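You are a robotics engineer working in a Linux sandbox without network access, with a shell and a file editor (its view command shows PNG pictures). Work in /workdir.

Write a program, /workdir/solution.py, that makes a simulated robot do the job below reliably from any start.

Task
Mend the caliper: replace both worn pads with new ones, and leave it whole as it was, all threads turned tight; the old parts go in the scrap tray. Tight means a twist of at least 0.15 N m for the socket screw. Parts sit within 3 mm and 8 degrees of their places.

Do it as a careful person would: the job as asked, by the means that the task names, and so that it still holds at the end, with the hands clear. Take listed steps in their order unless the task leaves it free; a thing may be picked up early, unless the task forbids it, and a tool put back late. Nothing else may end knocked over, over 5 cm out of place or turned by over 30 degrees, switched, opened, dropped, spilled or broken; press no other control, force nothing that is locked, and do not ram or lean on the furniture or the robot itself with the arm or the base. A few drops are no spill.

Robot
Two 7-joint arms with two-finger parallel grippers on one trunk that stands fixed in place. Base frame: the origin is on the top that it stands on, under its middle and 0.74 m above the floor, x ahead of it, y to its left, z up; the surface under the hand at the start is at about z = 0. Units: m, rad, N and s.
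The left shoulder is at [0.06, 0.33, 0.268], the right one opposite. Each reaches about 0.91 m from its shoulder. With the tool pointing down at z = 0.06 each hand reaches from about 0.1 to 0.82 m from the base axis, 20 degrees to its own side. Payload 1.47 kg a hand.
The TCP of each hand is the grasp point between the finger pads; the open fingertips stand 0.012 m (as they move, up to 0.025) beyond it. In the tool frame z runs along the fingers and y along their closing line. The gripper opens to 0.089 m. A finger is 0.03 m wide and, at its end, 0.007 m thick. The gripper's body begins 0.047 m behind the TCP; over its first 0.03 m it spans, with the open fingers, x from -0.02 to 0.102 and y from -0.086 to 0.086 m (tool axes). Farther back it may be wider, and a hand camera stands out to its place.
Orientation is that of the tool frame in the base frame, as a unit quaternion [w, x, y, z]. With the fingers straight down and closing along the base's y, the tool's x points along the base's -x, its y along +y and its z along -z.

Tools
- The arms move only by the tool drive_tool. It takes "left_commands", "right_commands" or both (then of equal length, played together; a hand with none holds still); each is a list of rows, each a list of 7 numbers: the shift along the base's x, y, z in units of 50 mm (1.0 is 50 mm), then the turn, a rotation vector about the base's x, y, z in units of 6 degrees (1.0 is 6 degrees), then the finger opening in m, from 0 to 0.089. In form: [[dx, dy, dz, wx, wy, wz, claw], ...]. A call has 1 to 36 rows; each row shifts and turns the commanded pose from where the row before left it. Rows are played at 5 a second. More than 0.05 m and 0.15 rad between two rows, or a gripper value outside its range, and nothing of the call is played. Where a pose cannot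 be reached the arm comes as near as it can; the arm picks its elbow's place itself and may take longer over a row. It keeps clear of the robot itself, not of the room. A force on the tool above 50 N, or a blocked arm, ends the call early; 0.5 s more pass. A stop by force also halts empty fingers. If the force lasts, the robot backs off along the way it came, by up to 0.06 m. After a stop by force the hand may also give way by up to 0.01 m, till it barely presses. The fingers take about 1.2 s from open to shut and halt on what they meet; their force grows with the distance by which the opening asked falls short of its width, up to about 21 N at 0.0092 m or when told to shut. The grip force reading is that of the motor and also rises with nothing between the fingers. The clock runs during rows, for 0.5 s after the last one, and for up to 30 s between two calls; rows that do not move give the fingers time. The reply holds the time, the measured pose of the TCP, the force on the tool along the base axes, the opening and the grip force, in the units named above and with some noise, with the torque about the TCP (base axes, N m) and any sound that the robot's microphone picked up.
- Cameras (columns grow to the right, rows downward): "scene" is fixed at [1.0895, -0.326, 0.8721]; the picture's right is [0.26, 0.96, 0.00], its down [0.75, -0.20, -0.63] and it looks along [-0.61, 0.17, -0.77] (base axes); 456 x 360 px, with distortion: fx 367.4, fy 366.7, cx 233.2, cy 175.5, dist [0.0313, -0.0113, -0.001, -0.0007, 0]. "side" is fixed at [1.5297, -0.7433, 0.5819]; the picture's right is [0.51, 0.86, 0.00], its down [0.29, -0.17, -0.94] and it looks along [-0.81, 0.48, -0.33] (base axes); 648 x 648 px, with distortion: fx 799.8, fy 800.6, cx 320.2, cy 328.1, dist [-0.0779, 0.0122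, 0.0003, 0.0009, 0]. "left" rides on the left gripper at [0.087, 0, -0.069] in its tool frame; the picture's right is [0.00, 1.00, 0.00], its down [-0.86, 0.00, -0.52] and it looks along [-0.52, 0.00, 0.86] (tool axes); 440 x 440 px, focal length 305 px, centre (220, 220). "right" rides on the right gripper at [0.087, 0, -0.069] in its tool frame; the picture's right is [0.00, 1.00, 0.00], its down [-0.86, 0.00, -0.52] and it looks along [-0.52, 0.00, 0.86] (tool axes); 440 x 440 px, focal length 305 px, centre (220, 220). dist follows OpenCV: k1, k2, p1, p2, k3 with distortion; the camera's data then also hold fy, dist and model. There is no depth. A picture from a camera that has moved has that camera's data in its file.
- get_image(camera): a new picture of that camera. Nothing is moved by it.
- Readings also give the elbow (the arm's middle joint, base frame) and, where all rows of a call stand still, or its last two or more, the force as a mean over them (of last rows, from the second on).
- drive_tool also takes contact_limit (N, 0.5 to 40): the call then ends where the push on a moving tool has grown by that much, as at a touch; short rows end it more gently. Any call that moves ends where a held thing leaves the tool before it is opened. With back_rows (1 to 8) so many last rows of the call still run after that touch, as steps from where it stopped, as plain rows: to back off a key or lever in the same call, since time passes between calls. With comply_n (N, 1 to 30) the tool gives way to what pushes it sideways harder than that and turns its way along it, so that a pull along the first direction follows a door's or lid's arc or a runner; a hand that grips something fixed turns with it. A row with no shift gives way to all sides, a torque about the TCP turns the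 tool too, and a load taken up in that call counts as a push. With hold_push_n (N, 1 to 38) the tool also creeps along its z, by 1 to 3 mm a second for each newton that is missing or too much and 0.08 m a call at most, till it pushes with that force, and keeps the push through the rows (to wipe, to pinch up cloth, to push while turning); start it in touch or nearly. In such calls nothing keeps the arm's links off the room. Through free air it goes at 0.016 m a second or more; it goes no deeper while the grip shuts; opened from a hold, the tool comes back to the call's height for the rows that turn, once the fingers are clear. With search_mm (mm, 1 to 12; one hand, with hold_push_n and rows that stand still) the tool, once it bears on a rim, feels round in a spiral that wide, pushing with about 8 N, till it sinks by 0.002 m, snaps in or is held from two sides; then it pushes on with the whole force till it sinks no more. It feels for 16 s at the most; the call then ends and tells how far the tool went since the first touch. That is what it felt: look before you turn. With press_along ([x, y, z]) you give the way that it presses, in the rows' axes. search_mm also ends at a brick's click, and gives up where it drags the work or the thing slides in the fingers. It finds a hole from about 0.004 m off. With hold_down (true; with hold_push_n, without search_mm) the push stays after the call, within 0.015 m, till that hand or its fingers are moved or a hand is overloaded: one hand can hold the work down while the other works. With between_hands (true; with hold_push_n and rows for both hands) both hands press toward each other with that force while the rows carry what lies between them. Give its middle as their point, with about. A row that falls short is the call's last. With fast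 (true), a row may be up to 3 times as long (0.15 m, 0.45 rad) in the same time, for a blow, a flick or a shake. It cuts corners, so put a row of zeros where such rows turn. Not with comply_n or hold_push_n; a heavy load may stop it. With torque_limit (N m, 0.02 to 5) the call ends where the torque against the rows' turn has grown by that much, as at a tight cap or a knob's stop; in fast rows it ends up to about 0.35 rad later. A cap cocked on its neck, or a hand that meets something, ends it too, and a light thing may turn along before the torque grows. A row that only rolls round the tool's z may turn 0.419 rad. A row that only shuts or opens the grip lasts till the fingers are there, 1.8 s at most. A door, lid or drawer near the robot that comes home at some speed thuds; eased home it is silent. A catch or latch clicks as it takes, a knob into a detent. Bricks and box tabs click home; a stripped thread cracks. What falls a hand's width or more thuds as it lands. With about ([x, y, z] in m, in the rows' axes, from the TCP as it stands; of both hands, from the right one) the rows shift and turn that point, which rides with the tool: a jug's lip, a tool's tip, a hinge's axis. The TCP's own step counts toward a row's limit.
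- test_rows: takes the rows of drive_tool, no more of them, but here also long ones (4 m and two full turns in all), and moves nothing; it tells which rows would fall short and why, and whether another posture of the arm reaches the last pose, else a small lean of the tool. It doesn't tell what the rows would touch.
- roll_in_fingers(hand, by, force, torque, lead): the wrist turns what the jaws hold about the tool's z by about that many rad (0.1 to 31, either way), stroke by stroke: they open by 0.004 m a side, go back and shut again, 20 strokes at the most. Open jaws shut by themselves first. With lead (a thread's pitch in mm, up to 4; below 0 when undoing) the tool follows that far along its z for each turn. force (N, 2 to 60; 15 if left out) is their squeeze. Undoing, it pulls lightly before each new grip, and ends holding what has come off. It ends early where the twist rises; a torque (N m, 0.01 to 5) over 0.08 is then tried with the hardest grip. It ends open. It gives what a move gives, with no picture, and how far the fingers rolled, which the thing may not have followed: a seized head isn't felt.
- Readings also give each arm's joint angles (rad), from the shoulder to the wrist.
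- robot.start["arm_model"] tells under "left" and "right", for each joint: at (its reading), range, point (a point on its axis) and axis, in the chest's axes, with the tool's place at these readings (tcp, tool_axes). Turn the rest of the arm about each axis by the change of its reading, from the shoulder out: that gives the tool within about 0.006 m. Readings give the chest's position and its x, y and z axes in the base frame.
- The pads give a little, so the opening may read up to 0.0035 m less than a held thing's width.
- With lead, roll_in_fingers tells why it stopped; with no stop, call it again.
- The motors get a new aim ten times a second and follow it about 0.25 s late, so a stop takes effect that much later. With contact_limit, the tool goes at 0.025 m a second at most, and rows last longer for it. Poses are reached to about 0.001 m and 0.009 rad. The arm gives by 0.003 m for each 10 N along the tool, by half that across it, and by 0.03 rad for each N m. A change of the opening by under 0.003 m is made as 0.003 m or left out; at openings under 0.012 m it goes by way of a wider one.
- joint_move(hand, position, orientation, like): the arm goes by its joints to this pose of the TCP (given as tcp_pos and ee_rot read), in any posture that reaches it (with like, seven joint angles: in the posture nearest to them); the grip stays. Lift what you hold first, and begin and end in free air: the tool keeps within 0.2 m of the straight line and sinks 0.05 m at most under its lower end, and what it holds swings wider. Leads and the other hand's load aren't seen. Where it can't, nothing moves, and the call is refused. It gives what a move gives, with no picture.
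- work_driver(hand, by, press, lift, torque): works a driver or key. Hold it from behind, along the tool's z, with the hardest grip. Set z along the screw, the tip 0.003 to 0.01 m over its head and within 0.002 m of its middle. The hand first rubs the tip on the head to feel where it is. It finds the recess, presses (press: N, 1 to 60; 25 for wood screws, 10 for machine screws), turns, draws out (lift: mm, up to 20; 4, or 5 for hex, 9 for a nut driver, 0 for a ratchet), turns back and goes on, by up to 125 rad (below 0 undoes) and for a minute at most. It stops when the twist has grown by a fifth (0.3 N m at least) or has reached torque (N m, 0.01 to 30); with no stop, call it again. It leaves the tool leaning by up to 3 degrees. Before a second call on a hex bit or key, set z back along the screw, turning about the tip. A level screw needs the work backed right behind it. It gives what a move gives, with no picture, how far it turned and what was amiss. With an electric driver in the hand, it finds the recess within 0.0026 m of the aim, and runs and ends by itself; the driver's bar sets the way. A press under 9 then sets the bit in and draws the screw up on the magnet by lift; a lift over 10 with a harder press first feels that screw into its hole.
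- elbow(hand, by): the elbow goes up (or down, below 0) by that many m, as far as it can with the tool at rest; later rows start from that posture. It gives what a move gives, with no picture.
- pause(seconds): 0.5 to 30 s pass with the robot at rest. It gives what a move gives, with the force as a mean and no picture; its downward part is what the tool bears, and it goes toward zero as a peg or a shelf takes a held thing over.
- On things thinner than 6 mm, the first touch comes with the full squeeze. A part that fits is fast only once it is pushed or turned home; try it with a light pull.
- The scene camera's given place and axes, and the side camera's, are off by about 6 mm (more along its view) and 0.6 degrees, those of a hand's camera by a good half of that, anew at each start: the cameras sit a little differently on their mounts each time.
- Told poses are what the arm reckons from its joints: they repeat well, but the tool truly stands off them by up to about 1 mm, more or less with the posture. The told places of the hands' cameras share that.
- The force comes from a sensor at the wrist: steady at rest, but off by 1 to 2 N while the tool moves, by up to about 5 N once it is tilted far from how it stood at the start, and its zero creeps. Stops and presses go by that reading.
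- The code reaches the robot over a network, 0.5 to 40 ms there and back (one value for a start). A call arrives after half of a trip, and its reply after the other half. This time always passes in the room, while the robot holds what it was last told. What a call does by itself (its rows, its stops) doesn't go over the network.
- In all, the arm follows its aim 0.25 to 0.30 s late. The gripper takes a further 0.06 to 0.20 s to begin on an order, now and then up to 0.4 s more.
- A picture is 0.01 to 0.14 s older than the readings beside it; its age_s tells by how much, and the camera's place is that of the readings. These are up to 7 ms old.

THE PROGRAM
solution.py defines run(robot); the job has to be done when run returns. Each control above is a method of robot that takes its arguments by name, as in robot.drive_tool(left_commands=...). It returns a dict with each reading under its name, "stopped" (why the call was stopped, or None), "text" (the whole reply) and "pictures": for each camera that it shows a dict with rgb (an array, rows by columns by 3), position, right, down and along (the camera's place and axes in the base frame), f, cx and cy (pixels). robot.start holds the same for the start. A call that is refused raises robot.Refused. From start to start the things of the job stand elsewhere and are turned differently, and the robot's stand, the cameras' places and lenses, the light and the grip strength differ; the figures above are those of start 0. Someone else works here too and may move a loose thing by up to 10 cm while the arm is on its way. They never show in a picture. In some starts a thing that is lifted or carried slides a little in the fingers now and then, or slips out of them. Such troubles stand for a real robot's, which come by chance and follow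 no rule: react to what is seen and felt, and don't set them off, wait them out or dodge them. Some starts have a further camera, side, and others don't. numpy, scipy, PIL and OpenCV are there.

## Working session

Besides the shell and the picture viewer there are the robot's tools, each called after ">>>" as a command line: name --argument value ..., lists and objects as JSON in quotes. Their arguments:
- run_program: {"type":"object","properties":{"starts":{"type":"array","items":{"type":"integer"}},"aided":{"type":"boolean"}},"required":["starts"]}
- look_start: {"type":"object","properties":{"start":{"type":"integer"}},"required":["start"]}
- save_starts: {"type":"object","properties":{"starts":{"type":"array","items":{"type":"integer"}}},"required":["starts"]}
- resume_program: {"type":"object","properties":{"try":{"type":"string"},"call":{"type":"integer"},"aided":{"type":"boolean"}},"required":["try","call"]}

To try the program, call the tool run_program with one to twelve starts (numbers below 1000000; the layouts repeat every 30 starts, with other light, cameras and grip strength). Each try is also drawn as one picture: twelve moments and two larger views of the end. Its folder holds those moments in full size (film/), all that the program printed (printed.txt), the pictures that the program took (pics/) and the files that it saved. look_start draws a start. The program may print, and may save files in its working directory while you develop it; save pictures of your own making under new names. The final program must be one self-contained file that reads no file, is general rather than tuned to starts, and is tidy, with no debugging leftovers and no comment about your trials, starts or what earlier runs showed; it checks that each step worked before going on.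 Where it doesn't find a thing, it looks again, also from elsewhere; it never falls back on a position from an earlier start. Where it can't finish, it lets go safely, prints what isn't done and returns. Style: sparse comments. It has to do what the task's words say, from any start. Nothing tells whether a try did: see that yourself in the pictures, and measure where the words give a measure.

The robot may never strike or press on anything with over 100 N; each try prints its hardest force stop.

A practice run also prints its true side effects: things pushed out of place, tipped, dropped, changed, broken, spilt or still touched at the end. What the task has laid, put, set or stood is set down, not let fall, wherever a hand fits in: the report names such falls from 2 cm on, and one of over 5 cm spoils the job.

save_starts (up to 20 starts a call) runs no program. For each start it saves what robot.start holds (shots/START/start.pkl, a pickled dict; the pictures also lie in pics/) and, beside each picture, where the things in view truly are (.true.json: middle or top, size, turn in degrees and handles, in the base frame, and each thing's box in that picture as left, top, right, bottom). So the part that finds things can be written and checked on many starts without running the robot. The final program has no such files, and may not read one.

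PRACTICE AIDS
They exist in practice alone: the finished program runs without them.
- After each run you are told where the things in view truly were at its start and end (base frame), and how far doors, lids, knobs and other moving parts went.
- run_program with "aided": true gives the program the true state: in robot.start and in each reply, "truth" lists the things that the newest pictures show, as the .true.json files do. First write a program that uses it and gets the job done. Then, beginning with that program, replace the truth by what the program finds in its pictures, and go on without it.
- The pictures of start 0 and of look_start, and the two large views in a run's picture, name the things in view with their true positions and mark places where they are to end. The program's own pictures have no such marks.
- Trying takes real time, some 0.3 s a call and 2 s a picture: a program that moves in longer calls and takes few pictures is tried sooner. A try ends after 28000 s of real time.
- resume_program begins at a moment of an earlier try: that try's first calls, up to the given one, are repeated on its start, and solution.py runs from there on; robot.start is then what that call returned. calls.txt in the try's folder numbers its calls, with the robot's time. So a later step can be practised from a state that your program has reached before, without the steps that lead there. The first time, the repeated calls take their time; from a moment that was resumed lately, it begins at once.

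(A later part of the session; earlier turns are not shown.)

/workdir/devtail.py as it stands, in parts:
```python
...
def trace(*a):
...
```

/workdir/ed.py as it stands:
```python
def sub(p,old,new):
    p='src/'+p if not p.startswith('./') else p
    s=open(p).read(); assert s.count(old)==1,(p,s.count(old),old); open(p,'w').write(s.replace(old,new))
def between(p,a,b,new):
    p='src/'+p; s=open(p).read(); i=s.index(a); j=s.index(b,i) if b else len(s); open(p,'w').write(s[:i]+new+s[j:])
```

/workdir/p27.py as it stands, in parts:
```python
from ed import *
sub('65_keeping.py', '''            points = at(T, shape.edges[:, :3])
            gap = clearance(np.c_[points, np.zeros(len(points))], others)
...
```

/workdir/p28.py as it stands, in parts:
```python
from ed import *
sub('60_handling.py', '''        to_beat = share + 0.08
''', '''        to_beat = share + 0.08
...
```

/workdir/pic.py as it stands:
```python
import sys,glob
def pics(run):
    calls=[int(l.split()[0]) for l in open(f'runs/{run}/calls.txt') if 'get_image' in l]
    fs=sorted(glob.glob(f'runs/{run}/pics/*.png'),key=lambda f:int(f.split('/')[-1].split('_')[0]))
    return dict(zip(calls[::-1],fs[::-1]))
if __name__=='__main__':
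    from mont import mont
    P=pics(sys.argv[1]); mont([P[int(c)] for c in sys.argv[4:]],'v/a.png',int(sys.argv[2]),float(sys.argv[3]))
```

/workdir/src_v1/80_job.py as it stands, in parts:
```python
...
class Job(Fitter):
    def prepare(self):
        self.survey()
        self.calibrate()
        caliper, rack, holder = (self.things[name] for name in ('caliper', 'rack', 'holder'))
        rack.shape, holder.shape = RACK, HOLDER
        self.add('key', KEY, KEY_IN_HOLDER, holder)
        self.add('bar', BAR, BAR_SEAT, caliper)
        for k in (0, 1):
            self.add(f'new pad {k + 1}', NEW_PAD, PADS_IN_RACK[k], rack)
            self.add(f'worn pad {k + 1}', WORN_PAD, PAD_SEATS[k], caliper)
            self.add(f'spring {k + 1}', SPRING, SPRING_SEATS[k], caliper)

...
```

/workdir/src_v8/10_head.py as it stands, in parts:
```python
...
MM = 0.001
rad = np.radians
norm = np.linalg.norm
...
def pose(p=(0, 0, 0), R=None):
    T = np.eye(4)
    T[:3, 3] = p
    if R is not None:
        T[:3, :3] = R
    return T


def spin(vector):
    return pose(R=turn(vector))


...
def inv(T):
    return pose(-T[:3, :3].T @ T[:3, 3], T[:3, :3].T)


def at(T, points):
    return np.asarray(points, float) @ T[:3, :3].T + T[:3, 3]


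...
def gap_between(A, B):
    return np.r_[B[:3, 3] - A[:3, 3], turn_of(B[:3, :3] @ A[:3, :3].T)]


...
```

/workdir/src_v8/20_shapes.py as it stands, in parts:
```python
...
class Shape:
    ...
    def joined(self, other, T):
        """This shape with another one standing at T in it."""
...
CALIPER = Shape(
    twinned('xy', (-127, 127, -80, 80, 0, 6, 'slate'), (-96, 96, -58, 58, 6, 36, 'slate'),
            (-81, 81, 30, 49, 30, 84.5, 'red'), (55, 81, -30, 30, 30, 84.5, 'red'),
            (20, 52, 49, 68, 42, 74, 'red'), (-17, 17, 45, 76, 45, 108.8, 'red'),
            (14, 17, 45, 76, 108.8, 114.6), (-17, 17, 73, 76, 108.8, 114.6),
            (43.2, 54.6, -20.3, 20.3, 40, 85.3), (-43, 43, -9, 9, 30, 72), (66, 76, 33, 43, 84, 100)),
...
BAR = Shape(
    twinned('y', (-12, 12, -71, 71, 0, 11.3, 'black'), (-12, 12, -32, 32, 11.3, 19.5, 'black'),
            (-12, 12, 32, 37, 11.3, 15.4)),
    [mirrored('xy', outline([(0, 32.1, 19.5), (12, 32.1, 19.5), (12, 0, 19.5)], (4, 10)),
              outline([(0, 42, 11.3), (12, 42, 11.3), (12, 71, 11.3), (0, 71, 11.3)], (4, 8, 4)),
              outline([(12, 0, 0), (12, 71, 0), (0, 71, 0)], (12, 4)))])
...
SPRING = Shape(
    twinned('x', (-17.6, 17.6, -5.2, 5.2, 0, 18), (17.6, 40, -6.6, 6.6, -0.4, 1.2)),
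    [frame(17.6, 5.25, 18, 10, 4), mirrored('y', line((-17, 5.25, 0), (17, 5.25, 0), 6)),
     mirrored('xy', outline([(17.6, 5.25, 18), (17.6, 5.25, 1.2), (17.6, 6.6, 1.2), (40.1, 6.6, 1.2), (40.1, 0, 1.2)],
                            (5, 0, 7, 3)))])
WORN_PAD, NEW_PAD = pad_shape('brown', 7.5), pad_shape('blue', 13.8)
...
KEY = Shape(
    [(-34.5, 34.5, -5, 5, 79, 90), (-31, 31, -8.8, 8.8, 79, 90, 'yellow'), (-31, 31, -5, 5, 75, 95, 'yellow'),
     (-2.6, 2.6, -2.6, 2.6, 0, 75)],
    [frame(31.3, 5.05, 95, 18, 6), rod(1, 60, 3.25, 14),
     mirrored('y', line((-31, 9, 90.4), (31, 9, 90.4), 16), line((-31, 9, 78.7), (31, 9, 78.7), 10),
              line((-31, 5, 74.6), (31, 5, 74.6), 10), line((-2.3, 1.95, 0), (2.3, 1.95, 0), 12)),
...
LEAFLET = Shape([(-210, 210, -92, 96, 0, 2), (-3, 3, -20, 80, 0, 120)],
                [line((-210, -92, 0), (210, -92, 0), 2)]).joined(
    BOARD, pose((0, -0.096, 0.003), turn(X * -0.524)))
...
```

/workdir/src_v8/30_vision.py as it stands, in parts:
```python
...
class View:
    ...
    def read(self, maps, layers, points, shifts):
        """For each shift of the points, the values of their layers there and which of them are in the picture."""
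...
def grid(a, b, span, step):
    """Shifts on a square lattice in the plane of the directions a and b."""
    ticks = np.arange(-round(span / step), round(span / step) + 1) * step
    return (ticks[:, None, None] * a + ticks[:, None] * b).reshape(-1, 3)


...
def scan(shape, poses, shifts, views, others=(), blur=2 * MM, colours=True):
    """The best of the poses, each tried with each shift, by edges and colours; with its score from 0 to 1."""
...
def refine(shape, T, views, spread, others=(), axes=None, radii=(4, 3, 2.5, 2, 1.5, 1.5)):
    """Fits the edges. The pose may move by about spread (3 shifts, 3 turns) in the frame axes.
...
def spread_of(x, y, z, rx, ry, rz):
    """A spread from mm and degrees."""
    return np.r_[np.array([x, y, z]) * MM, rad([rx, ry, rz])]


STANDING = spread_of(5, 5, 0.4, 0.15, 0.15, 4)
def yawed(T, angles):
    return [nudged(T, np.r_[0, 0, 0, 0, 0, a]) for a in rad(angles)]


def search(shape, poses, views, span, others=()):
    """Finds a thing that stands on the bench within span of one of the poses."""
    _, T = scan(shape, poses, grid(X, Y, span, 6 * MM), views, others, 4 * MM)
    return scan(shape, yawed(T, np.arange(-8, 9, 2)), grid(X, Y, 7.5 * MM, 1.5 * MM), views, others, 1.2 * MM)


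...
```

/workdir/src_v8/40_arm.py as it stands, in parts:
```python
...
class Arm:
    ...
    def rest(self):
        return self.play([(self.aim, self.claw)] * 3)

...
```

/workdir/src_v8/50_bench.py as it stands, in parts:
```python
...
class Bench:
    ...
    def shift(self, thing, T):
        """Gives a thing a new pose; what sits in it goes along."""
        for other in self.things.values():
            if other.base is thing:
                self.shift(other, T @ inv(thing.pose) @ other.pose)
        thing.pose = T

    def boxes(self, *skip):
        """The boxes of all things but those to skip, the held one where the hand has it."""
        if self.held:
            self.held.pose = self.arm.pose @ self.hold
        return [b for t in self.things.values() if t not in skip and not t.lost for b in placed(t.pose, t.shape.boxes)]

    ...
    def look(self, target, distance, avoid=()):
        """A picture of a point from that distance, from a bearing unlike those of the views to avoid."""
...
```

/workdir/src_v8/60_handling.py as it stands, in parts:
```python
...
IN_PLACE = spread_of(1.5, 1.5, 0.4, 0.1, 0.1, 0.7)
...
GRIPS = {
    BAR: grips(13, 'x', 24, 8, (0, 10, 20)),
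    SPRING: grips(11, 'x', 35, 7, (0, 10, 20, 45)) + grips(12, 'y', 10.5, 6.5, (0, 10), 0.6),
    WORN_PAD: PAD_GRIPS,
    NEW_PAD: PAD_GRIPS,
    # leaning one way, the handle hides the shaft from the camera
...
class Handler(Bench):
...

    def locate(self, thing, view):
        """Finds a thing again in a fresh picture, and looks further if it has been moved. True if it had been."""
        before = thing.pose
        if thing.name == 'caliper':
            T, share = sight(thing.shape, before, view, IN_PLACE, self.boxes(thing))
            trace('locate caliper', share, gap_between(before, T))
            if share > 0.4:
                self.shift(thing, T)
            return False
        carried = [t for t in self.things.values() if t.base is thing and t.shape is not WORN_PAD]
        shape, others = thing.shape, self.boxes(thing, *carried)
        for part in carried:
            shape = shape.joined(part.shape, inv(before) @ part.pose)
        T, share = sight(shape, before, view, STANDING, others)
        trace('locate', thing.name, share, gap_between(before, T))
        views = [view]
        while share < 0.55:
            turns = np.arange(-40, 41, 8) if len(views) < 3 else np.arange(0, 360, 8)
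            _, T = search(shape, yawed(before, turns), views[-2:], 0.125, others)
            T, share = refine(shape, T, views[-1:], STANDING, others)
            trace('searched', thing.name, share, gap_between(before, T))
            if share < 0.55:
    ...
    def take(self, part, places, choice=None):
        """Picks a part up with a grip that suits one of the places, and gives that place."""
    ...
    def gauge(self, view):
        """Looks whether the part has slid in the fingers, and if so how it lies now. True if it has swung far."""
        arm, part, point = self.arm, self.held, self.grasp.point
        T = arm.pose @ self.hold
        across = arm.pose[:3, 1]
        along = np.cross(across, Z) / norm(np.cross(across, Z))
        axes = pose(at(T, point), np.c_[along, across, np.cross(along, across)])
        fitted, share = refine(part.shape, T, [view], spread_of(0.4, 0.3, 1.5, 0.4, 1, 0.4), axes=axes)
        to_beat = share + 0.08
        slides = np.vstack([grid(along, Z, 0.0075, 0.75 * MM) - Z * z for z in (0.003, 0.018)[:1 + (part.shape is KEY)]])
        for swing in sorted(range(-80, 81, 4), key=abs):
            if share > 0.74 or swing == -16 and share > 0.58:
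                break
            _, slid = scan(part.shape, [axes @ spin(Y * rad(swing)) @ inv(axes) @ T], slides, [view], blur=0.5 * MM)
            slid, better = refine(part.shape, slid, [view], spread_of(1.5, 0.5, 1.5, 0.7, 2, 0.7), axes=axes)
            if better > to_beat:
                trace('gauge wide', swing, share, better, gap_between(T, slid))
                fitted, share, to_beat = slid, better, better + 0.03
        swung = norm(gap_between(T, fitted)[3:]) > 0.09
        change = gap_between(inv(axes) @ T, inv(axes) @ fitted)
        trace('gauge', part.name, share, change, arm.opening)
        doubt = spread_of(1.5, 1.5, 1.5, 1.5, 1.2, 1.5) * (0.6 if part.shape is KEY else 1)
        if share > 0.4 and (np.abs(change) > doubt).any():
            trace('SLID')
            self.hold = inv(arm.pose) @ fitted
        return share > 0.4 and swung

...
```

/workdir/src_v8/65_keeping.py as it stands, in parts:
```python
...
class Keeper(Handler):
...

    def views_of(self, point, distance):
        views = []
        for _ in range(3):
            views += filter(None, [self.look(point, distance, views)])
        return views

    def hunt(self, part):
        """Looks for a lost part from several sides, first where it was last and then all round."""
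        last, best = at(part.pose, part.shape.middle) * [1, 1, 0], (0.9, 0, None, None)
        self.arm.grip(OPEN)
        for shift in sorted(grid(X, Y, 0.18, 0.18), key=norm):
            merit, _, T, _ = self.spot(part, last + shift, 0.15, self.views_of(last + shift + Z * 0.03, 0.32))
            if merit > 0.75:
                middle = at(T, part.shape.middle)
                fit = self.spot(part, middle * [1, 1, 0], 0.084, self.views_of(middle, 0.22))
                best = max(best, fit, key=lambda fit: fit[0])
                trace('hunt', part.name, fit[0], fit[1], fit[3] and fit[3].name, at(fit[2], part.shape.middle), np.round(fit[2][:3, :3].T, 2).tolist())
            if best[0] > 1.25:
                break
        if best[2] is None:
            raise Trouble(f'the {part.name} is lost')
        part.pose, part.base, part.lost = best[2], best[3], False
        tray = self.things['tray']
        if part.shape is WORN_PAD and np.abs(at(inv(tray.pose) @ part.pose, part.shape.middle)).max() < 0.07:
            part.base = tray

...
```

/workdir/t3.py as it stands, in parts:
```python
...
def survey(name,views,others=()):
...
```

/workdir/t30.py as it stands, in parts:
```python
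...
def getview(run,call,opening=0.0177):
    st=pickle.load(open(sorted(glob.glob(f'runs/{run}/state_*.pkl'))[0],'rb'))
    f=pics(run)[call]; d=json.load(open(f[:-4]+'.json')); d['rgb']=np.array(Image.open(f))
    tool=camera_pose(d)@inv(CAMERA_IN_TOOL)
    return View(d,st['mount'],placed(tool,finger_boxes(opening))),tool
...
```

View /workdir/v/a.png

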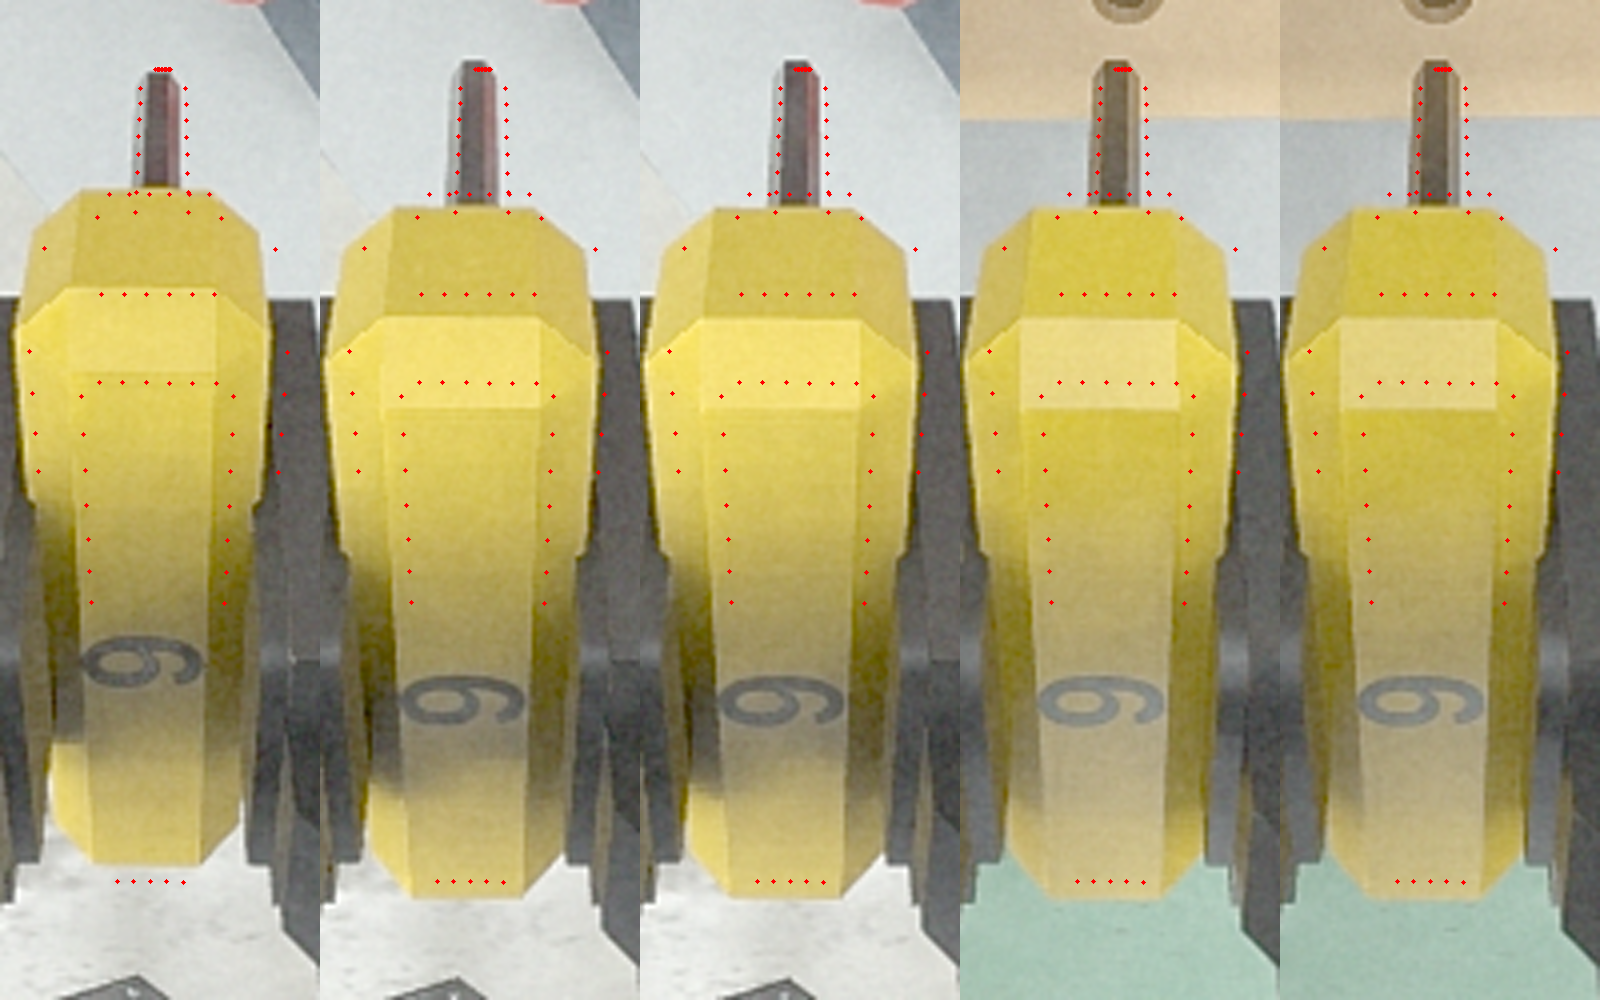

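```bash
cd /workdir && cat > t42.py <<'EOF'
from t30 import *
import time
np.set_printoptions(precision=1,suppress=True,linewidth=200)
g=min(GRIPS[KEY],key=lambda g:g.cost)
for call in (220,235,238,427):
    view,tool=getview('061_start197',call)
    T=tool@inv(g.tool); point=g.point
    across = tool[:3, 1]
    along = np.cross(across, Z) / norm(np.cross(across, Z))
    axes = pose(at(T, point), np.c_[along, across, np.cross(along, across)])
    slides = np.vstack([grid(along, Z, 0.0075, 0.75 * MM) - Z * z for z in (0.003, 0.018)])
    print(call); t=time.time()
    for swing in range(-6,9,1):
        sc, slid = scan(KEY, [axes @ spin(Y * rad(swing)) @ inv(axes) @ T], slides, [view], blur=0.5 * MM)
        sc2, slid2 = scan(KEY, [axes @ spin(Y * rad(swing)) @ inv(axes) @ T], slides, [view], blur=0.5 * MM,colours=False)
        s0=slid
        slid, better = refine(KEY, slid, [view], spread_of(1.5, 0.5, 1.5, 0.7, 2, 0.7), axes=axes)
        slid2, better2 = refine(KEY, slid2, [view], spread_of(1.5, 0.5, 1.5, 0.7, 2, 0.7), axes=axes)
        f=lambda S:gap_between(inv(axes) @ T, inv(axes) @ S)[[0,1,2,4]]*1000
        print('  ',swing,'%.2f'%sc,f(s0),'%.2f'%better,f(slid),'| %.2f'%better2,f(slid2))
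    print(time.time()-t)
EOF
python3 t42.py
```

```text
220
   -6 0.46 [  14.1   -0.    -7.8 -104.7] 0.39 [  14.4   -0.6   -8.3 -104.6] | 0.36 [  15.7   -0.7  -13.6 -113.4]
   -5 0.47 [ 11.9  -0.   -2.7 -87.3] 0.41 [ 12.1  -0.5  -2.8 -85.9] | 0.47 [  8.7  -0.4 -18.3 -83.9]
   -4 0.46 [  9.7  -0.   -2.1 -69.8] 0.41 [  8.6  -0.3  -1.7 -59.5] | 0.41 [  8.6  -0.3  -1.7 -59.5]
   -3 0.46 [ 10.4  -0.  -11.1 -52.4] 0.40 [  9.5  -0.4 -11.  -46.6] | 0.45 [  0.1   0.2  -2.4 -48.2]
   -2 0.48 [  8.2  -0.  -15.7 -34.9] 0.49 [  6.9  -0.4 -15.1 -29.2] | 0.47 [  5.9  -0.3 -13.2 -31.8]
   -1 0.47 [  9.   -0.  -15.  -17.5] 0.49 [  6.6  -0.3 -14.5   1.5] | 0.54 [ 2.8  0.1  0.2 -7.5]
   0 0.51 [  6.7  -0.  -14.2   0. ] 0.49 [  6.5  -0.4 -14.4   1.3] | 0.49 [  6.5  -0.4 -14.4   1.3]
   1 0.48 [  5.3  -0.  -15.   17.5] 0.44 [  7.5  -0.4 -16.2   6. ] | 0.69 [-2.7  0.4  2.5 20.4]
   2 0.51 [ 1.5 -0.  -4.4 34.9] 0.42 [ 0.9  0.1 -4.1 39. ] | 0.42 [ 0.9  0.1 -4.1 39. ]
   3 0.49 [ 1.6 -0.  -6.6 52.4] 0.46 [ 2.4 -0.  -6.9 45.8] | 0.46 [ 2.4 -0.  -6.9 45.8]
   4 0.47 [-1.4 -0.  -5.  69.8] 0.43 [ 1.1  0.1 -4.5 40. ] | 0.52 [-5.3  0.5 -1.4 72.5]
   5 0.47 [-2.9 -0.  -6.4 87.3] 0.47 [ -6.5   0.5  -4.9 109.1] | 0.48 [-6.3  0.5 -2.7 90.8]
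   6 0.47 [ -3.6  -0.   -7.8 104.7] 0.48 [ -7.    0.6  -5.9 121.4] | 0.48 [ -7.    0.6  -5.9 121.4]
   7 0.47 [ -6.6  -0.   -6.1 122.2] 0.49 [ -7.4   0.5  -5.5 123. ] | 0.49 [ -7.4   0.5  -5.5 123. ]
   8 0.47 [ -5.8  -0.   -9.6 139.6] 0.45 [ -5.8   0.4  -9.3 134.8] | 0.45 [ -5.8   0.4  -9.3 134.8]
0.24872159957885742
235
   -6 0.49 [  14.1   -0.    -3.3 -104.7] 0.49 [ 14.   -0.3  -3.3 -99. ] | 0.49 [ 14.   -0.3  -3.3 -99. ]
   -5 0.47 [ 13.4  -0.   -3.5 -87.3] 0.51 [ 14.   -0.3  -3.3 -98.7] | 0.42 [  9.   -0.  -18.7 -82.5]
   -4 0.47 [ 13.4  -0.   -3.6 -69.8] 0.49 [ 14.5  -0.3  -4.2 -71.4] | 0.45 [ 12.1  -0.1 -24.6 -74.1]
   -3 0.47 [ 11.9  -0.  -13.4 -52.4] 0.44 [ 10.6  -0.2 -13.1 -39.7] | 0.41 [  9.7  -0.1 -20.2 -55.6]
   -2 0.48 [  8.2  -0.  -15.7 -34.9] 0.51 [  7.   -0.  -15.3 -28.5] | 0.51 [  7.   -0.  -15.3 -28.5]
   -1 0.48 [  9.   -0.1 -20.2 -17.5] 0.52 [ 10.3  -0.2 -21.4 -19.4] | 0.52 [ 10.3  -0.2 -21.4 -19.4]
   0 0.51 [  6.   -0.  -13.5   0. ] 0.52 [  6.2  -0.  -13.8   1.3] | 0.52 [  6.2  -0.  -13.8   1.3]
   1 0.49 [  5.3  -0.  -11.2  17.5] 0.40 [  4.8   0.1 -11.2  23.7] | 0.70 [-2.7  0.7  2.6 21.2]
   2 0.50 [ 1.5 -0.  -4.4 34.9] 0.48 [ 1.   0.6 -4.2 41.3] | 0.48 [ 1.   0.6 -4.2 41.3]
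   3 0.50 [ 2.3 -0.  -6.6 52.4] 0.46 [ 2.2  0.5 -6.5 51.7] | 0.46 [ 2.2  0.5 -6.5 51.7]
   4 0.45 [ 1.6 -0.  -5.  69.8] 0.36 [ 1.4  0.3 -5.  72.6] | 0.36 [ 1.4  0.3 -5.  72.6]
   5 0.45 [-1.4 -0.  -7.9 87.3] 0.38 [ -6.    0.8  -6.4 116.3] | 0.51 [-6.   0.9 -2.6 88.1]
   6 0.46 [ -4.4  -0.   -7.  104.7] 0.49 [ -7.3   0.9  -5.6 123.1] | 0.49 [ -7.3   0.9  -5.6 123.1]
   7 0.46 [ -6.6  -0.   -6.1 122.2] 0.50 [ -7.7   1.   -5.4 125.6] | 0.50 [ -7.7   1.   -5.4 125.6]
   8 0.44 [ -8.1  -0.   -6.6 139.6] 0.44 [ -9.5   1.   -6.8 153.1] | 0.44 [ -9.5   1.   -6.8 153.1]
0.24953532218933105
238
   -6 0.51 [  12.5   -0.1   -3.7 -104.7] 0.46 [  13.    -0.4   -3.9 -106.1] | 0.36 [  10.1    0.   -15.9 -103.2]
   -5 0.49 [ 10.3  -0.   -1.  -87.3] 0.41 [ 10.   -0.3  -0.1 -97.8] | 0.43 [ 10.9  -0.1 -17.  -82.3]
   -4 0.52 [ 11.1  -0.   -1.3 -69.8] 0.49 [ 10.5  -0.4  -0.8 -72.1] | 0.46 [ 10.5  -0.4  -0.8 -71.9]
   -3 0.55 [ 11.1  -0.   -1.6 -52.4] 0.51 [ 11.   -0.4  -1.4 -50.9] | 0.51 [ 11.   -0.4  -1.4 -50.9]
   -2 0.54 [ 10.4  -0.   -1.8 -34.9] 0.52 [ 11.1  -0.4  -1.6 -43.1] | 0.52 [ 11.1  -0.4  -1.6 -43.1]
   -1 0.52 [  6.   -0.   -0.6 -17.5] 0.47 [  3.8  -0.8   0.3 -11.7] | 0.46 [  7.3   0.2 -22.3 -17.7]
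   0 0.52 [  7.5  -0.2 -12.    0. ] 0.47 [  7.4  -0.3 -12.4   0.2] | 0.47 [  7.4  -0.3 -12.4   0.2]
   1 0.52 [-1.5  0.   1.3 17.5] 0.87 [-3.3 -1.   2.3 22.1] | 0.87 [-3.3 -1.   2.3 22.1]
   2 0.54 [ 0.8 -0.  -3.3 34.9] 0.70 [-1.4 -1.1 -0.3 30.9] | 0.70 [-1.4 -1.1 -0.3 30.9]
   3 0.54 [ 3.1 -0.1 -6.4 52.4] 0.40 [ 2.4 -1.  -5.5 46.4] | 0.40 [ 2.4 -1.  -5.5 46.4]
   4 0.51 [-0.7 -0.1 -5.8 69.8] 0.45 [-3.8 -1.1 -4.7 86.1] | 0.53 [-12.7  -0.7  -2.1  64.6]
   5 0.55 [-4.4 -0.  -4.4 87.3] 0.68 [-5.4 -1.1 -4.  92.6] | 0.68 [-5.4 -1.1 -4.  92.6]
   6 0.56 [ -3.6  -0.1  -6.7 104.7] 0.68 [-5.  -1.1 -4.7 95.1] | 0.68 [-5.  -1.1 -4.7 95.1]
   7 0.56 [ -7.4  -0.1  -5.9 122.2] 0.68 [ -7.4  -1.1  -5.5 121.7] | 0.68 [ -7.4  -1.1  -5.5 121.7]
   8 0.53 [ -4.3  -0.1 -10.4 139.6] 0.55 [ -5.   -1.2  -9.5 134.8] | 0.57 [-11.2  -0.9  -4.7 142. ]
0.2504153251647949
427
   -6 0.50 [  14.9   -0.   -24.3 -104.7] 0.48 [ 13.   -0.1 -23.1 -95. ] | 0.51 [ 10.   -0.1 -17.9 -98.6]
   -5 0.49 [ 11.9  -0.  -19.2 -87.3] 0.49 [ 10.8  -0.1 -19.3 -79.7] | 0.48 [ 11.8   0.1  -0.2 -84.2]
   -4 0.52 [ 13.4  -0.  -23.8 -69.8] 0.48 [ 13.4  -0.1 -24.  -72.5] | 0.48 [ 13.4  -0.1 -24.  -72.5]
   -3 0.48 [ 11.9  -0.  -20.9 -52.4] 0.52 [ 12.1  -0.  -21.7 -34. ] | 0.66 [  1.   -0.5  -2.  -47.2]
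   -2 0.50 [  6.   -0.  -10.4 -34.9] 0.49 [  5.7   0.1 -10.2 -34.6] | 0.49 [  5.7   0.1 -10.2 -34.6]
   -1 0.48 [  9.   -0.  -15.7 -17.5] 0.53 [  8.9  -0.1 -16.1 -25.3] | 0.44 [  8.8  -0.2   4.4 -13. ]
   0 0.46 [  2.2  -0.  -11.2   0. ] 0.49 [  0.5   0.7 -10.5  12.3] | 0.49 [  0.5   0.7 -10.5  12.3]
   1 0.46 [  1.5  -0.  -12.7  17.5] 0.46 [  0.2   0.7 -12.1  24.7] | 0.50 [-2.  -1.   3.3 21.9]
   2 0.46 [  0.8  -0.  -14.9  34.9] 0.49 [ -0.1   0.8 -14.3  41.7] | 0.49 [ 2.3  0.6 -4.1 34. ]
   3 0.47 [ -0.7  -0.  -14.9  52.4] 0.49 [ -0.7   0.7 -14.8  50.4] | 0.47 [ -9.    0.9 -25.6  54.1]
   4 0.47 [ -2.2  -0.  -15.5  69.8] 0.46 [ -1.2   0.8 -15.9  61.4] | 0.46 [ -1.2   0.8 -15.9  61.4]
   5 0.46 [ -4.4  -0.  -14.7  87.3] 0.48 [ -1.8   0.8 -15.5  64.5] | 0.45 [-15.    0.6 -11.7  90.3]
   6 0.47 [-11.1  -0.  -20.5 104.7] 0.44 [-11.1   0.6 -20.7 106.1] | 0.40 [-12.4   0.7 -17.8 106.4]
   7 0.48 [ -9.6  -0.  -23.4 122.2] 0.45 [-10.5   0.7 -21.8 118.5] | 0.50 [-16.    0.6 -15.6 124.7]
   8 0.49 [ -4.3  -0.  -23.2 139.6] 0.49 [ -6.1   0.8 -23.1 154.2] | 0.53 [-18.8   0.5 -14.  138.6]
0.24884033203125
```

```bash
cd /workdir && cat > t43.py <<'EOF'
from t30 import *
import time,re
np.set_printoptions(precision=1,suppress=True,linewidth=200)
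SH={'key':KEY,'bar':BAR,'spring':SPRING,'worn pad':WORN_PAD,'new pad':NEW_PAD}
def cases(pat):
    for f in sorted(glob.glob(f'runs/{pat}*/log.txt')):
        run=f.split('/')[1]; take=None
        for l in open(f):
            m=re.match(r'\[(\d+) \d+s\] take ([a-z ]+?)( \d)? ([\d.]+) \[(.*?)\]',l)
            if m: take=SH.get(m[2]),float(m[4]),np.array(m[5].split(),float)
            m=re.match(r'\[(\d+) \d+s\] gauge ([a-z ]+?)( \d)? (0\.[\d.]+) \[.*\] ([\d.]+)',l)
            if m and m[2]!='wide' and take and take[0]:
                gs=[g for g in GRIPS[take[0]] if abs(g.width-take[1])<1e-4 and norm(g.tool[:3,2]-take[2])<0.02]
                if gs:
                    view,tool=getview(run,int(m[1]),float(m[5]))
                    g=max(gs,key=lambda g:(tool@inv(g.tool))[2,2])
                    yield run,int(m[1]),m[2],take[0],g,view,tool,float(m[4])
def frame_(g,tool):
    T=tool@inv(g.tool); across = tool[:3, 1]
    along = np.cross(across, Z) / norm(np.cross(across, Z))
    return T,across,along,pose(at(T, g.point), np.c_[along, across, np.cross(along, across)])
def old(shape,g,view,tool):
    T,across,along,axes=frame_(g,tool)
    fitted, share = refine(shape, T, [view], spread_of(0.4, 0.3, 1.5, 0.4, 1, 0.4), axes=axes)
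    to_beat = share + 0.08
    slides = np.vstack([grid(along, Z, 0.0075, 0.75 * MM) - Z * z for z in (0.003, 0.018)[:1 + (shape is KEY)]])
    for swing in sorted(range(-80, 81, 4), key=abs):
        if share > 0.74 or swing == -16 and share > 0.58: break
        _, slid = scan(shape, [axes @ spin(Y * rad(swing)) @ inv(axes) @ T], slides, [view], blur=0.5 * MM)
        slid, better = refine(shape, slid, [view], spread_of(1.5, 0.5, 1.5, 0.7, 2, 0.7), axes=axes)
        if better > to_beat: fitted, share, to_beat = slid, better, better + 0.03
    return share,gap_between(inv(axes) @ T, inv(axes) @ fitted)*1000
def new(shape,g,view,tool):
    T,across,along,axes=frame_(g,tool)
    fitted, share = refine(shape, T, [view], spread_of(0.4, 0.3, 1.5, 0.4, 1, 0.4), axes=axes)
    to_beat = share + 0.08
    slides = np.vstack([grid(along, Z, 0.0075, 0.75 * MM) + across * y * MM - Z * z
                        for y in (0, -0.6, 0.6) for z in (0.003, 0.018)[:1 + (shape is KEY)]])
    for swing in sorted({*range(-80, 81, 4), *range(-7, 8)}, key=abs):
        if share > 0.78 or abs(swing) == 16 and share > 0.58: break
        for colours in (True, False):
            _, slid = scan(shape, [axes @ spin(Y * rad(swing)) @ inv(axes) @ T], slides, [view], (), 0.5 * MM, colours)
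            slid, better = refine(shape, slid, [view], spread_of(1.5, 0.5, 1.5, 0.7, 2, 0.7), axes=axes)
            if better > to_beat: fitted, share, to_beat = slid, better, better + 0.03
    return share,gap_between(inv(axes) @ T, inv(axes) @ fitted)*1000
if __name__=='__main__':
    S={}
    for run,call,name,shape,g,view,tool,s in cases(sys.argv[1]):
        a=old(shape,g,view,tool); t=time.time(); b=new(shape,g,view,tool); t=time.time()-t
        S.setdefault(name,[]).append((s,a[0],b[0],t))
        if norm((a[1]-b[1])[:3])>1.5: print(run[-3:],call,name,'log %.2f'%s,'old %.2f'%a[0],a[1][[0,1,2,4]],'new %.2f'%b[0],b[1][[0,1,2,4]])
    for k,v in S.items(): v=np.array(v); print(k,len(v),np.round(v.mean(0),3).tolist(),(v[:,:3]<0.7).sum(0))
EOF
python3 t43.py 061 > o1.txt & python3 t43.py 060 > o2.txt; wait; cat o1.txt o2.txt | cut -c1-130
```

```text
187 182 spring log 0.78 old 0.76 [  0.9  -0.2   0.7 -26.5] new 0.86 [ 2.  -0.7 -0.8 32. ]
187 233 worn pad log 0.68 old 0.77 [-19.5  -0.7  14.7 355.4] new 0.60 [-20.2  -0.5  12.  303.9]
187 481 key log 0.85 old 0.82 [ 2.6 -0.7  0.2 -6.7] new 0.82 [ 0.8 -0.6  1.   2.9]
188 137 key log 0.71 old 0.72 [ 1.1  0.6 -0.1  5.1] new 0.83 [-1.9  0.6  1.  22. ]
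189 225 worn pad log 0.78 old 0.82 [  15.     0.1  -15.7 -364.3] new 0.59 [ 2.4  0.7 -2.  94.2]
193 35 key log 0.73 old 0.65 [0.7 0.5 0.6 0.6] new 0.77 [ 0.8 -1.3  0.6  0.7]
193 135 key log 0.89 old 0.77 [-1.5 -0.9  1.4 18. ] new 0.89 [ 0.7 -0.9  1.5 -1.8]
193 178 spring log 0.83 old 0.76 [  0.7  -0.1   1.1 -43.2] new 0.89 [ 1.7 -0.6 -0.1 -4. ]
193 195 spring log 0.87 old 0.78 [  0.5  -0.    1.7 -14.5] new 0.88 [  2.3  -0.6   0.3 -13.5]
194 226 key log 0.80 old 0.73 [ 3.2 -0.1  3.   2.2] new 0.80 [ 3.5  0.5  5.  -7.7]
194 378 new pad log 0.85 old 0.78 [  0.9   0.4  -0.2 -11. ] new 0.91 [ 2.4  0.5 -0.6 14. ]
194 581 key log 0.79 old 0.54 [   73.9     0.1    32.5 -1008.8] new 0.80 [  3.5   0.5   0.4 -17.5]
195 35 key log 0.72 old 0.72 [ 1.2 -0.5  0.8 -4.8] new 0.81 [ 0.4 -0.5  2.8 -9.2]
195 305 spring log 0.76 old 0.80 [ 1.3 -0.5 -0.1 50.3] new 0.71 [  0.4  -0.3   1.4 -13.4]
196 181 spring log 0.85 old 0.76 [  0.6  -0.3   1.3 -38.5] new 0.89 [ 1.7 -0.6  0.2 16. ]
197 63 key log 0.87 old 0.84 [ -0.7  -0.8 -18.6   7.9] new 0.85 [  1.9  -0.8 -19.7  -9. ]
197 220 key log 0.61 old 0.70 [-2.4  0.3  2.3 19.5] new 0.89 [-2.9 -1.4  2.6 21. ]
197 235 key log 0.68 old 0.73 [-2.5  0.6  2.4 20.7] new 0.87 [-2.8 -1.   2.6 21.7]
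197 238 key log 0.65 old 0.72 [-2.3 -1.1  1.  26.1] new 0.88 [-3.3 -1.   2.3 22. ]
197 243 key log 0.63 old 0.78 [-2.4 -1.   1.1 25.9] new 0.87 [-3.3 -1.   2.3 22. ]
197 252 key log 0.62 old 0.71 [-2.4 -1.   1.1 26.1] new 0.85 [-3.3 -1.   2.3 21.8]
197 257 key log 0.63 old 0.72 [-2.3 -1.   1.  25.7] new 0.86 [-3.3 -0.9  2.3 21.7]
197 262 key log 0.65 old 0.71 [-2.4 -1.   1.  26.1] new 0.85 [-3.3 -0.9  2.3 22. ]
197 268 key log 0.64 old 0.73 [-2.2 -1.   0.9 26.2] new 0.86 [-3.2 -0.9  2.3 21.9]
197 273 key log 0.62 old 0.70 [-2.4 -1.   1.  26. ] new 0.86 [-3.3 -1.   2.3 21.9]
197 282 key log 0.64 old 0.71 [-2.3 -1.   1.  26.3] new 0.86 [-3.3 -0.9  2.3 22.2]
197 399 key log 0.83 old 0.59 [-48.1  -0.5   2.8 632.2] new 0.86 [ 1.  -1.4  1.5 -2. ]
197 427 key log 0.67 old 0.55 [-10.1   0.8 -23.4 200.4] new 0.79 [  1.   -0.9  -1.9 -46.8]
197 438 key log 0.83 old 0.57 [  34.7    0.2  -10.1 -348.3] new 0.80 [  0.9  -0.8  -2.  -46.3]
197 448 key log 0.68 old 0.54 [ 12.2  -0.8 -25.5 -63.9] new 0.78 [  3.6  -0.8  -8.2 -80.3]
197 451 key log 0.78 old 0.58 [  31.5   -0.7  -17.8 -367.8] new 0.84 [ -0.1  -1.3  -9.2 -53.8]
197 473 key log 0.85 old 0.63 [  38.6    0.1   -8.9 -364.1] new 0.84 [  5.8  -0.8  -4.1 -71. ]
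197 517 key log 0.86 old 0.61 [  39.2   -0.2  -11.5 -370.1] new 0.86 [  5.6  -0.8  -3.9 -69.2]
197 524 key log 0.89 old 0.59 [ -4.7   0.5 -10.8  65.6] new 0.87 [  5.7  -0.8  -4.  -68.4]
197 614 worn pad log 0.73 old 0.81 [-20.7  -1.1  15.2 395. ] new 0.73 [-19.1  -1.1  14.7 349.7]
197 675 spring log 0.89 old 0.77 [  0.4  -0.2   0.4 -15.4] new 0.91 [  2.3  -1.   -1.4 -12.5]
197 696 spring log 0.77 old 0.74 [  0.4  -0.2   0.9 -26.5] new 0.89 [  2.   -1.   -0.5 -33.1]
197 775 key log 0.84 old 0.61 [  1.5  -0.5  -0.3 -23.3] new 0.82 [  4.2  -0.5   0.5 -52.6]
197 825 key log 0.82 old 0.64 [  36.8    0.1  -14.4 -331. ] new 0.86 [  3.1  -0.8  -6.6 -36.2]
197 844 key log 0.85 old 0.60 [  36.3   -0.6  -14.2 -322.8] new 0.83 [  3.   -0.8  -6.6 -31.9]
197 854 key log 0.87 old 0.62 [  36.7   -0.6  -14.  -325.1] new 0.82 [  0.7  -0.8  -5.5 -17.5]
198 131 key log 0.78 old 0.78 [1.7 0.1 0.3 1.9] new 0.83 [ 0.9  0.1  1.9 -2.6]
198 254 key log 0.80 old 0.76 [ 0.6  0.1 -2.6 -4.3] new 0.84 [ 1.8  0.1 -5.   1. ]
key 166 [0.817, 0.798, 0.838, 0.061] [14 16  0]
bar 23 [0.756, 0.75, 0.754, 0.208] [4 6 5]
spring 47 [0.825, 0.795, 0.817, 0.06] [0 2 2]
worn pad 24 [0.754, 0.711, 0.681, 0.455] [ 7  9 13]
new pad 24 [0.765, 0.73, 0.74, 0.18] [2 9 8]
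163 69 key log 0.65 old 0.66 [ 2.2 -0.4 -5.4 -8.8] new 0.72 [  0.8  -0.5  -2.6 -13.9]
163 92 key log 0.75 old 0.75 [ 2.  -0.3 -4.8 -9.9] new 0.86 [  0.9  -0.4  -2.8 -13.6]
163 216 worn pad log 0.69 old 0.48 [-19.4  -0.3  15.3 344.5] new 0.54 [  49.7    0.1  -12.9 -711.8]
167 151 key log 0.86 old 0.78 [ 0.1 -0.8 -2.9 -0. ] new 0.87 [ 0.8 -0.8 -4.5  3.1]
167 406 key log 0.75 old 0.56 [  1.4  -0.8 -10.6  -0.4] new 0.76 [-0.1 -0.9 -7.5 -4.2]
167 416 key log 0.81 old 0.69 [ 0.7 -0.9 -9.  -2.6] new 0.84 [-0.2 -0.9 -7.1 -4.7]
167 473 key log 0.78 old 0.79 [  3.   -0.8 -18.2 -34.8] new 0.82 [  0.9  -0.7 -17.2 -20. ]
167 500 key log 0.86 old 0.72 [-3.9 -0.6  0.7 56.3] new 0.86 [-3.1 -0.6  2.6 36.5]
173 92 key log 0.78 old 0.64 [   6.     0.6  -11.9 -108.2] new 0.79 [  1.9  -0.6 -13.  -11.1]
181 392 key log 0.71 old 0.70 [ 1.8  0.6  1.7 47.8] new 0.76 [ 0.5  0.6  3.7 40.2]
181 453 key log 0.69 old 0.61 [ 3.1  0.4  2.5 15. ] new 0.73 [ 1.6  0.4  4.8 24.2]
181 466 key log 0.74 old 0.68 [ 0.9  0.5  0.7 65.5] new 0.76 [ 2.8  0.5  2.4 35.3]
182 89 key log 0.68 old 0.69 [ 1.1 -0.5  1.   3.5] new 0.74 [-0.1 -0.5  3.5 -1.8]
182 170 key log 0.73 old 0.78 [  2.1  -0.6  -8.6 -14.3] new 0.74 [-0.9 -0.6 -7.1  5. ]
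182 257 worn pad log 0.64 old 0.62 [   70.1    -0.1   -16.4 -1384.4] new 0.60 [  2.   -0.8  -6.2 -59.5]
182 338 spring log 0.89 old 0.78 [ 0.3  0.1  1.  -7. ] new 0.86 [ 1.7 -0.6 -0.7  2.7]
182 426 key log 0.71 old 0.65 [  1.2  -0.5  -1.  -12.9] new 0.73 [ 2.8 -0.6 -4.2 -8.3]
183 163 key log 0.78 old 0.76 [0.9 0.7 2.1 0.4] new 0.81 [-1.   0.7  2.9 11.7]
183 202 spring log 0.89 old 0.75 [  0.4   0.2   1.3 -10.5] new 0.90 [  1.9   1.   -0.1 -11.9]
183 296 new pad log 0.75 old 0.58 [ 3.2 -0.3 -3.  23.3] new 0.62 [  1.9   1.2   0.4 -11.7]
183 374 bar log 0.60 old 0.58 [  2.6   0.7   4.1 -82. ] new 0.65 [ 1.2  1.  -0.4 18.5]
183 497 key log 0.82 old 0.60 [-3.1  0.9  4.5 70. ] new 0.88 [-0.2  0.8  3.5 55.1]
184 139 key log 0.72 old 0.76 [  1.9  -0.8   1.4 -18.2] new 0.72 [  0.7  -0.8   3.1 -26.1]
184 174 spring log 0.85 old 0.76 [ 0.6 -0.3  0.3  8.2] new 0.85 [ 1.6 -0.7 -0.9 21.4]
184 208 worn pad log 0.71 old 0.79 [   8.6   -0.5  -12.5 -231.4] new 0.74 [   7.8    0.4  -14.4 -223.5]
184 352 key log 0.64 old 0.73 [ 1.5 -0.4  1.5 53.4] new 0.76 [ 0.2 -0.4  3.5 39.2]
184 470 key log 0.63 old 0.59 [  1.7  -0.7   1.8 -22.1] new 0.67 [-0.4 -0.6  4.5 30.3]
185 422 bar log 0.71 old 0.68 [ 0.7  0.4  0.7 10.6] new 0.79 [  1.    0.4   3.5 -43.7]
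186 116 key log 0.74 old 0.72 [  1.5   0.5 -12.9  29.6] new 0.72 [  0.2   0.5 -10.5  24. ]
186 127 key log 0.86 old 0.84 [  1.6   0.3 -13.2  29.5] new 0.80 [  0.3   0.3 -10.7  24.4]
186 130 key log 0.81 old 0.75 [ -0.3   0.4  -9.7 -35.2] new 0.82 [  1.1   0.4 -12.5  30.7]
key 124 [0.768, 0.759, 0.781, 0.193] [11 21  7]
bar 20 [0.723, 0.722, 0.736, 0.209] [ 9 10 10]
spring 40 [0.836, 0.809, 0.822, 0.048] [1 2 1]
worn pad 20 [0.725, 0.687, 0.694, 0.371] [8 9 8]
new pad 20 [0.774, 0.714, 0.732, 0.197] [1 9 8]
```

```bash
cd /workdir && sed -i 's/abs(swing) == 16 and share > 0.58: break/abs(swing) == 16 and share > 0.68: break/' t43.py && (python3 t43.py 061 > o1.txt & python3 t43.py 060 > o2.txt; wait; cat o1.txt o2.txt | grep -v -e '[0-9] key log' -e '[0-9] spring log' | cut -c1-130)
```

```text
194 378 new pad log 0.85 old 0.78 [  0.9   0.4  -0.2 -11. ] new 0.91 [ 2.4  0.5 -0.6 14. ]
197 614 worn pad log 0.73 old 0.81 [-20.7  -1.1  15.2 395. ] new 0.73 [-19.1  -1.1  14.7 349.7]
key 166 [0.817, 0.798, 0.838, 0.057] [14 16  0]
bar 23 [0.756, 0.75, 0.754, 0.251] [4 6 5]
spring 47 [0.825, 0.795, 0.817, 0.056] [0 2 2]
worn pad 24 [0.754, 0.711, 0.71, 0.464] [7 9 9]
new pad 24 [0.765, 0.73, 0.74, 0.314] [2 9 8]
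163 216 worn pad log 0.69 old 0.48 [-19.4  -0.3  15.3 344.5] new 0.54 [  49.7    0.1  -12.9 -711.8]
182 257 worn pad log 0.64 old 0.62 [   70.1    -0.1   -16.4 -1384.4] new 0.60 [  2.   -0.8  -6.2 -59.5]
183 296 new pad log 0.75 old 0.58 [ 3.2 -0.3 -3.  23.3] new 0.62 [  1.9   1.2   0.4 -11.7]
183 374 bar log 0.60 old 0.58 [  2.6   0.7   4.1 -82. ] new 0.65 [ 1.2  1.  -0.4 18.5]
184 208 worn pad log 0.71 old 0.79 [   8.6   -0.5  -12.5 -231.4] new 0.74 [   7.8    0.4  -14.4 -223.5]
185 422 bar log 0.71 old 0.68 [ 0.7  0.4  0.7 10.6] new 0.79 [  1.    0.4   3.5 -43.7]
key 124 [0.768, 0.759, 0.781, 0.196] [11 21  7]
bar 20 [0.723, 0.722, 0.736, 0.316] [ 9 10 10]
spring 40 [0.836, 0.809, 0.822, 0.053] [1 2 1]
worn pad 20 [0.725, 0.687, 0.7, 0.399] [8 9 7]
new pad 20 [0.774, 0.714, 0.732, 0.358] [1 9 8]
```

```bash
cd /workdir && cat > p31.py <<'EOF'
from ed import *
f='60_handling.py'
between(f,'        slides = np.vstack([grid(along, Z, 0.0075','        swung = norm(','''        slides = np.vstack([grid(along, Z, 0.0075, 0.75 * MM) + (across * y - Z * z) * MM
                            for y in (0, -0.6, 0.6) for z in (3, 18)[:1 + (part.shape is KEY)]])
        for swing, colours in itertools.product(sorted({*range(-7, 8), *range(-80, 81, 4)}, key=abs), (True, False)):
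            if share > (0.78 if abs(swing) < 16 else 0.72):
                break
            start = axes @ spin(Y * rad(swing)) @ inv(axes) @ T
            _, slid = scan(part.shape, [start], slides, [view], blur=0.5 * MM, colours=colours)
            slid, better = refine(part.shape, slid, [view], spread_of(1.5, 0.5, 1.5, 0.7, 2, 0.7), axes=axes)
            if better > to_beat + abs(swing) / 1000:
                trace('gauge wide', swing, share, better, gap_between(T, slid))
                fitted, share, to_beat = slid, better, better + 0.03
''')
sub(f,'''    def locate(self, thing, view):''','''    def laden(self, thing):
        """A thing's shape together with the parts that stand in it, and the boxes of all the rest."""
        carried = [t for t in self.things.values() if t.base is thing and t.shape is not WORN_PAD]
        shape = thing.shape
        for part in carried:
            shape = shape.joined(part.shape, inv(thing.pose) @ part.pose)
        return shape, self.boxes(thing, *carried)

    def locate(self, thing, view):''')
sub(f,'''        carried = [t for t in self.things.values() if t.base is thing and t.shape is not WORN_PAD]
        shape, others = thing.shape, self.boxes(thing, *carried)
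        for part in carried:
            shape = shape.joined(part.shape, inv(before) @ part.pose)
''','''        shape, others = self.laden(thing)
''')
f='65_keeping.py'
between(f,'    def views_of(','    def hunt(','''    def survey(self, point, distance):
        """Views of a point from three sides. Notes where a falling part has knocked the loose things round it."""
        views = []
        for _ in range(3):
            views += filter(None, [self.look(point, distance, views)])
        for thing in self.things.values():
            if thing.base or thing.lost or thing.shape in (CALIPER, LEAFLET) or norm(thing.pose[:3, 3] - point) > 0.17:
                continue
            shape, others = self.laden(thing)
            _, share = refine(shape, thing.pose, views, IN_PLACE, others)
            if share < 0.5:
                _, T = search(shape, yawed(thing.pose, np.arange(-64, 65, 8)), views, 0.1, others)
                T, better = refine(shape, T, views, STANDING, others)
                trace('survey', thing.name, share, better, gap_between(thing.pose, T))
                if better > max(share + 0.15, 0.5):
                    self.shift(thing, T)
        return views

''')
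s=open('src/'+f).read().replace('self.views_of(','self.survey('); open('src/'+f,'w').write(s)
EOF
python3 p31.py && python3 build.py e4.py runs/061_start191/state_380.pkl && ./lg.sh 061_start191 200 | awk '/===== 5/{f=1} /===== 7/{f=0} f' | grep -v -e travel -e settle | head -60
```

```text
2009 lines
[286 561s] ===== 5 take off spring 2
[286 561s] take spring 2 0.035 [ 0. 0. -1.] [ 0.3853 -0.2019 0.0004]
[288 563s] locate caliper 0.9438 [-0. 0.1 -0.2 0.5 -0.1 -0.7]
[288 563s] inspect spring 2 0.8925 [ 0.2 0.1 0.3 -13.7 11.8 1.3]
[291 569s] gripped 0.0357 [-0.1 -0.1 0.1 -1. -4.7 -3.2] [ 0.1 -0.36 -0.23]
[296 576s] gauge spring 2 0.766 [ 0.4 0.2 -0.3 2.1 -26.9 -0.5] 0.0357
[296 576s] SLID
[298 582s] lowered spring 2 -0.0004 T [ 0.1 -0.3 0.3] [ 0.4 0.3 -0.4 0.1 -2.9 -2.6]
[300 585s] STATE 6
[300 585s] ===== 6 scrap worn pad 1
[300 585s] take worn pad 1 0.03 [-0. -0.17 -0.98] [0.247 0.0492 0.0098]
[303 589s] locate caliper 0.9489 [ 0.2 -0.2 0.3 -0.1 0. 0.7]
[303 589s] inspect worn pad 1 0.8485 [ 0.4 0.5 -0. 7. -9.2 0.6]
[306 594s] gripped 0.0299 [ 0.7 0.4 -0.2 -3.2 1. -2.4] [-0.39 -0.46 -0.04]
[307 596s] <drive_tool> stopped in row 6 (right hand): the held thing left the tool; the comma
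[307 596s] lift stopped stopped in row 6 (right hand): the held thing left the tool; the comma [-0.4 0. -0.1]
[307 596s] TROUBLE the worn pad 1 has slipped out of the fingers
[315 609s] spot worn pad 1 [(0.0, 0.0), (0.2, 0.14), (0.31, 0.21), (0.41, 0.3), (1.17, 0.68), (1.17, 0.68), (1.55, 0.88)]
[321 620s] spot worn pad 1 [(0.0, 0.0), (0.18, 0.11), (0.23, 0.16), (0.4, 0.27), (1.49, 0.78)]
[321 620s] hunt worn pad 1 1.4932 0.7781 caliper [ 0.5812 -0.1265 0.0719] [[-0.71, 0.71, -0.02], [-0.71, -0.71, -0.01], [-0.02, 0.01, 1.0]]
[321 620s] take worn pad 1 0.03 [-0. -0.17 -0.98] [0.247 0.0492 0.0098]
[324 630s] locate caliper 0.9485 [-0.1 -0. -0.1 0.3 -0.2 0. ]
[324 630s] inspect worn pad 1 0.8687 [ 0.2 0.2 0.1 2.4 -2.8 8.6]
[327 634s] gripped 0.0299 [-0.1 -0.4 0. 3.4 2.3 1.6] [-0.33 0.03 0.62]
[333 646s] gauge worn pad 1 0.7582 [ 2.6 -0.7 -2.9 -12. -77.2 -1.2] 0.0299
[333 646s] SLID
[333 646s] locate tray 0.8361 [ 2.9 0.8 -0.5 -0.5 -2.8 -0.5]
[339 657s] lowered worn pad 1 -0.003 None [ 1.3 -2.8 -2.4] [ 0. -0.1 -3. 4.4 7.7 -0.1]
[343 661s] locate tray 0.9103 [-2. -0.7 0.2 0.4 -0. -0.7]
[343 661s] STATE 7
```

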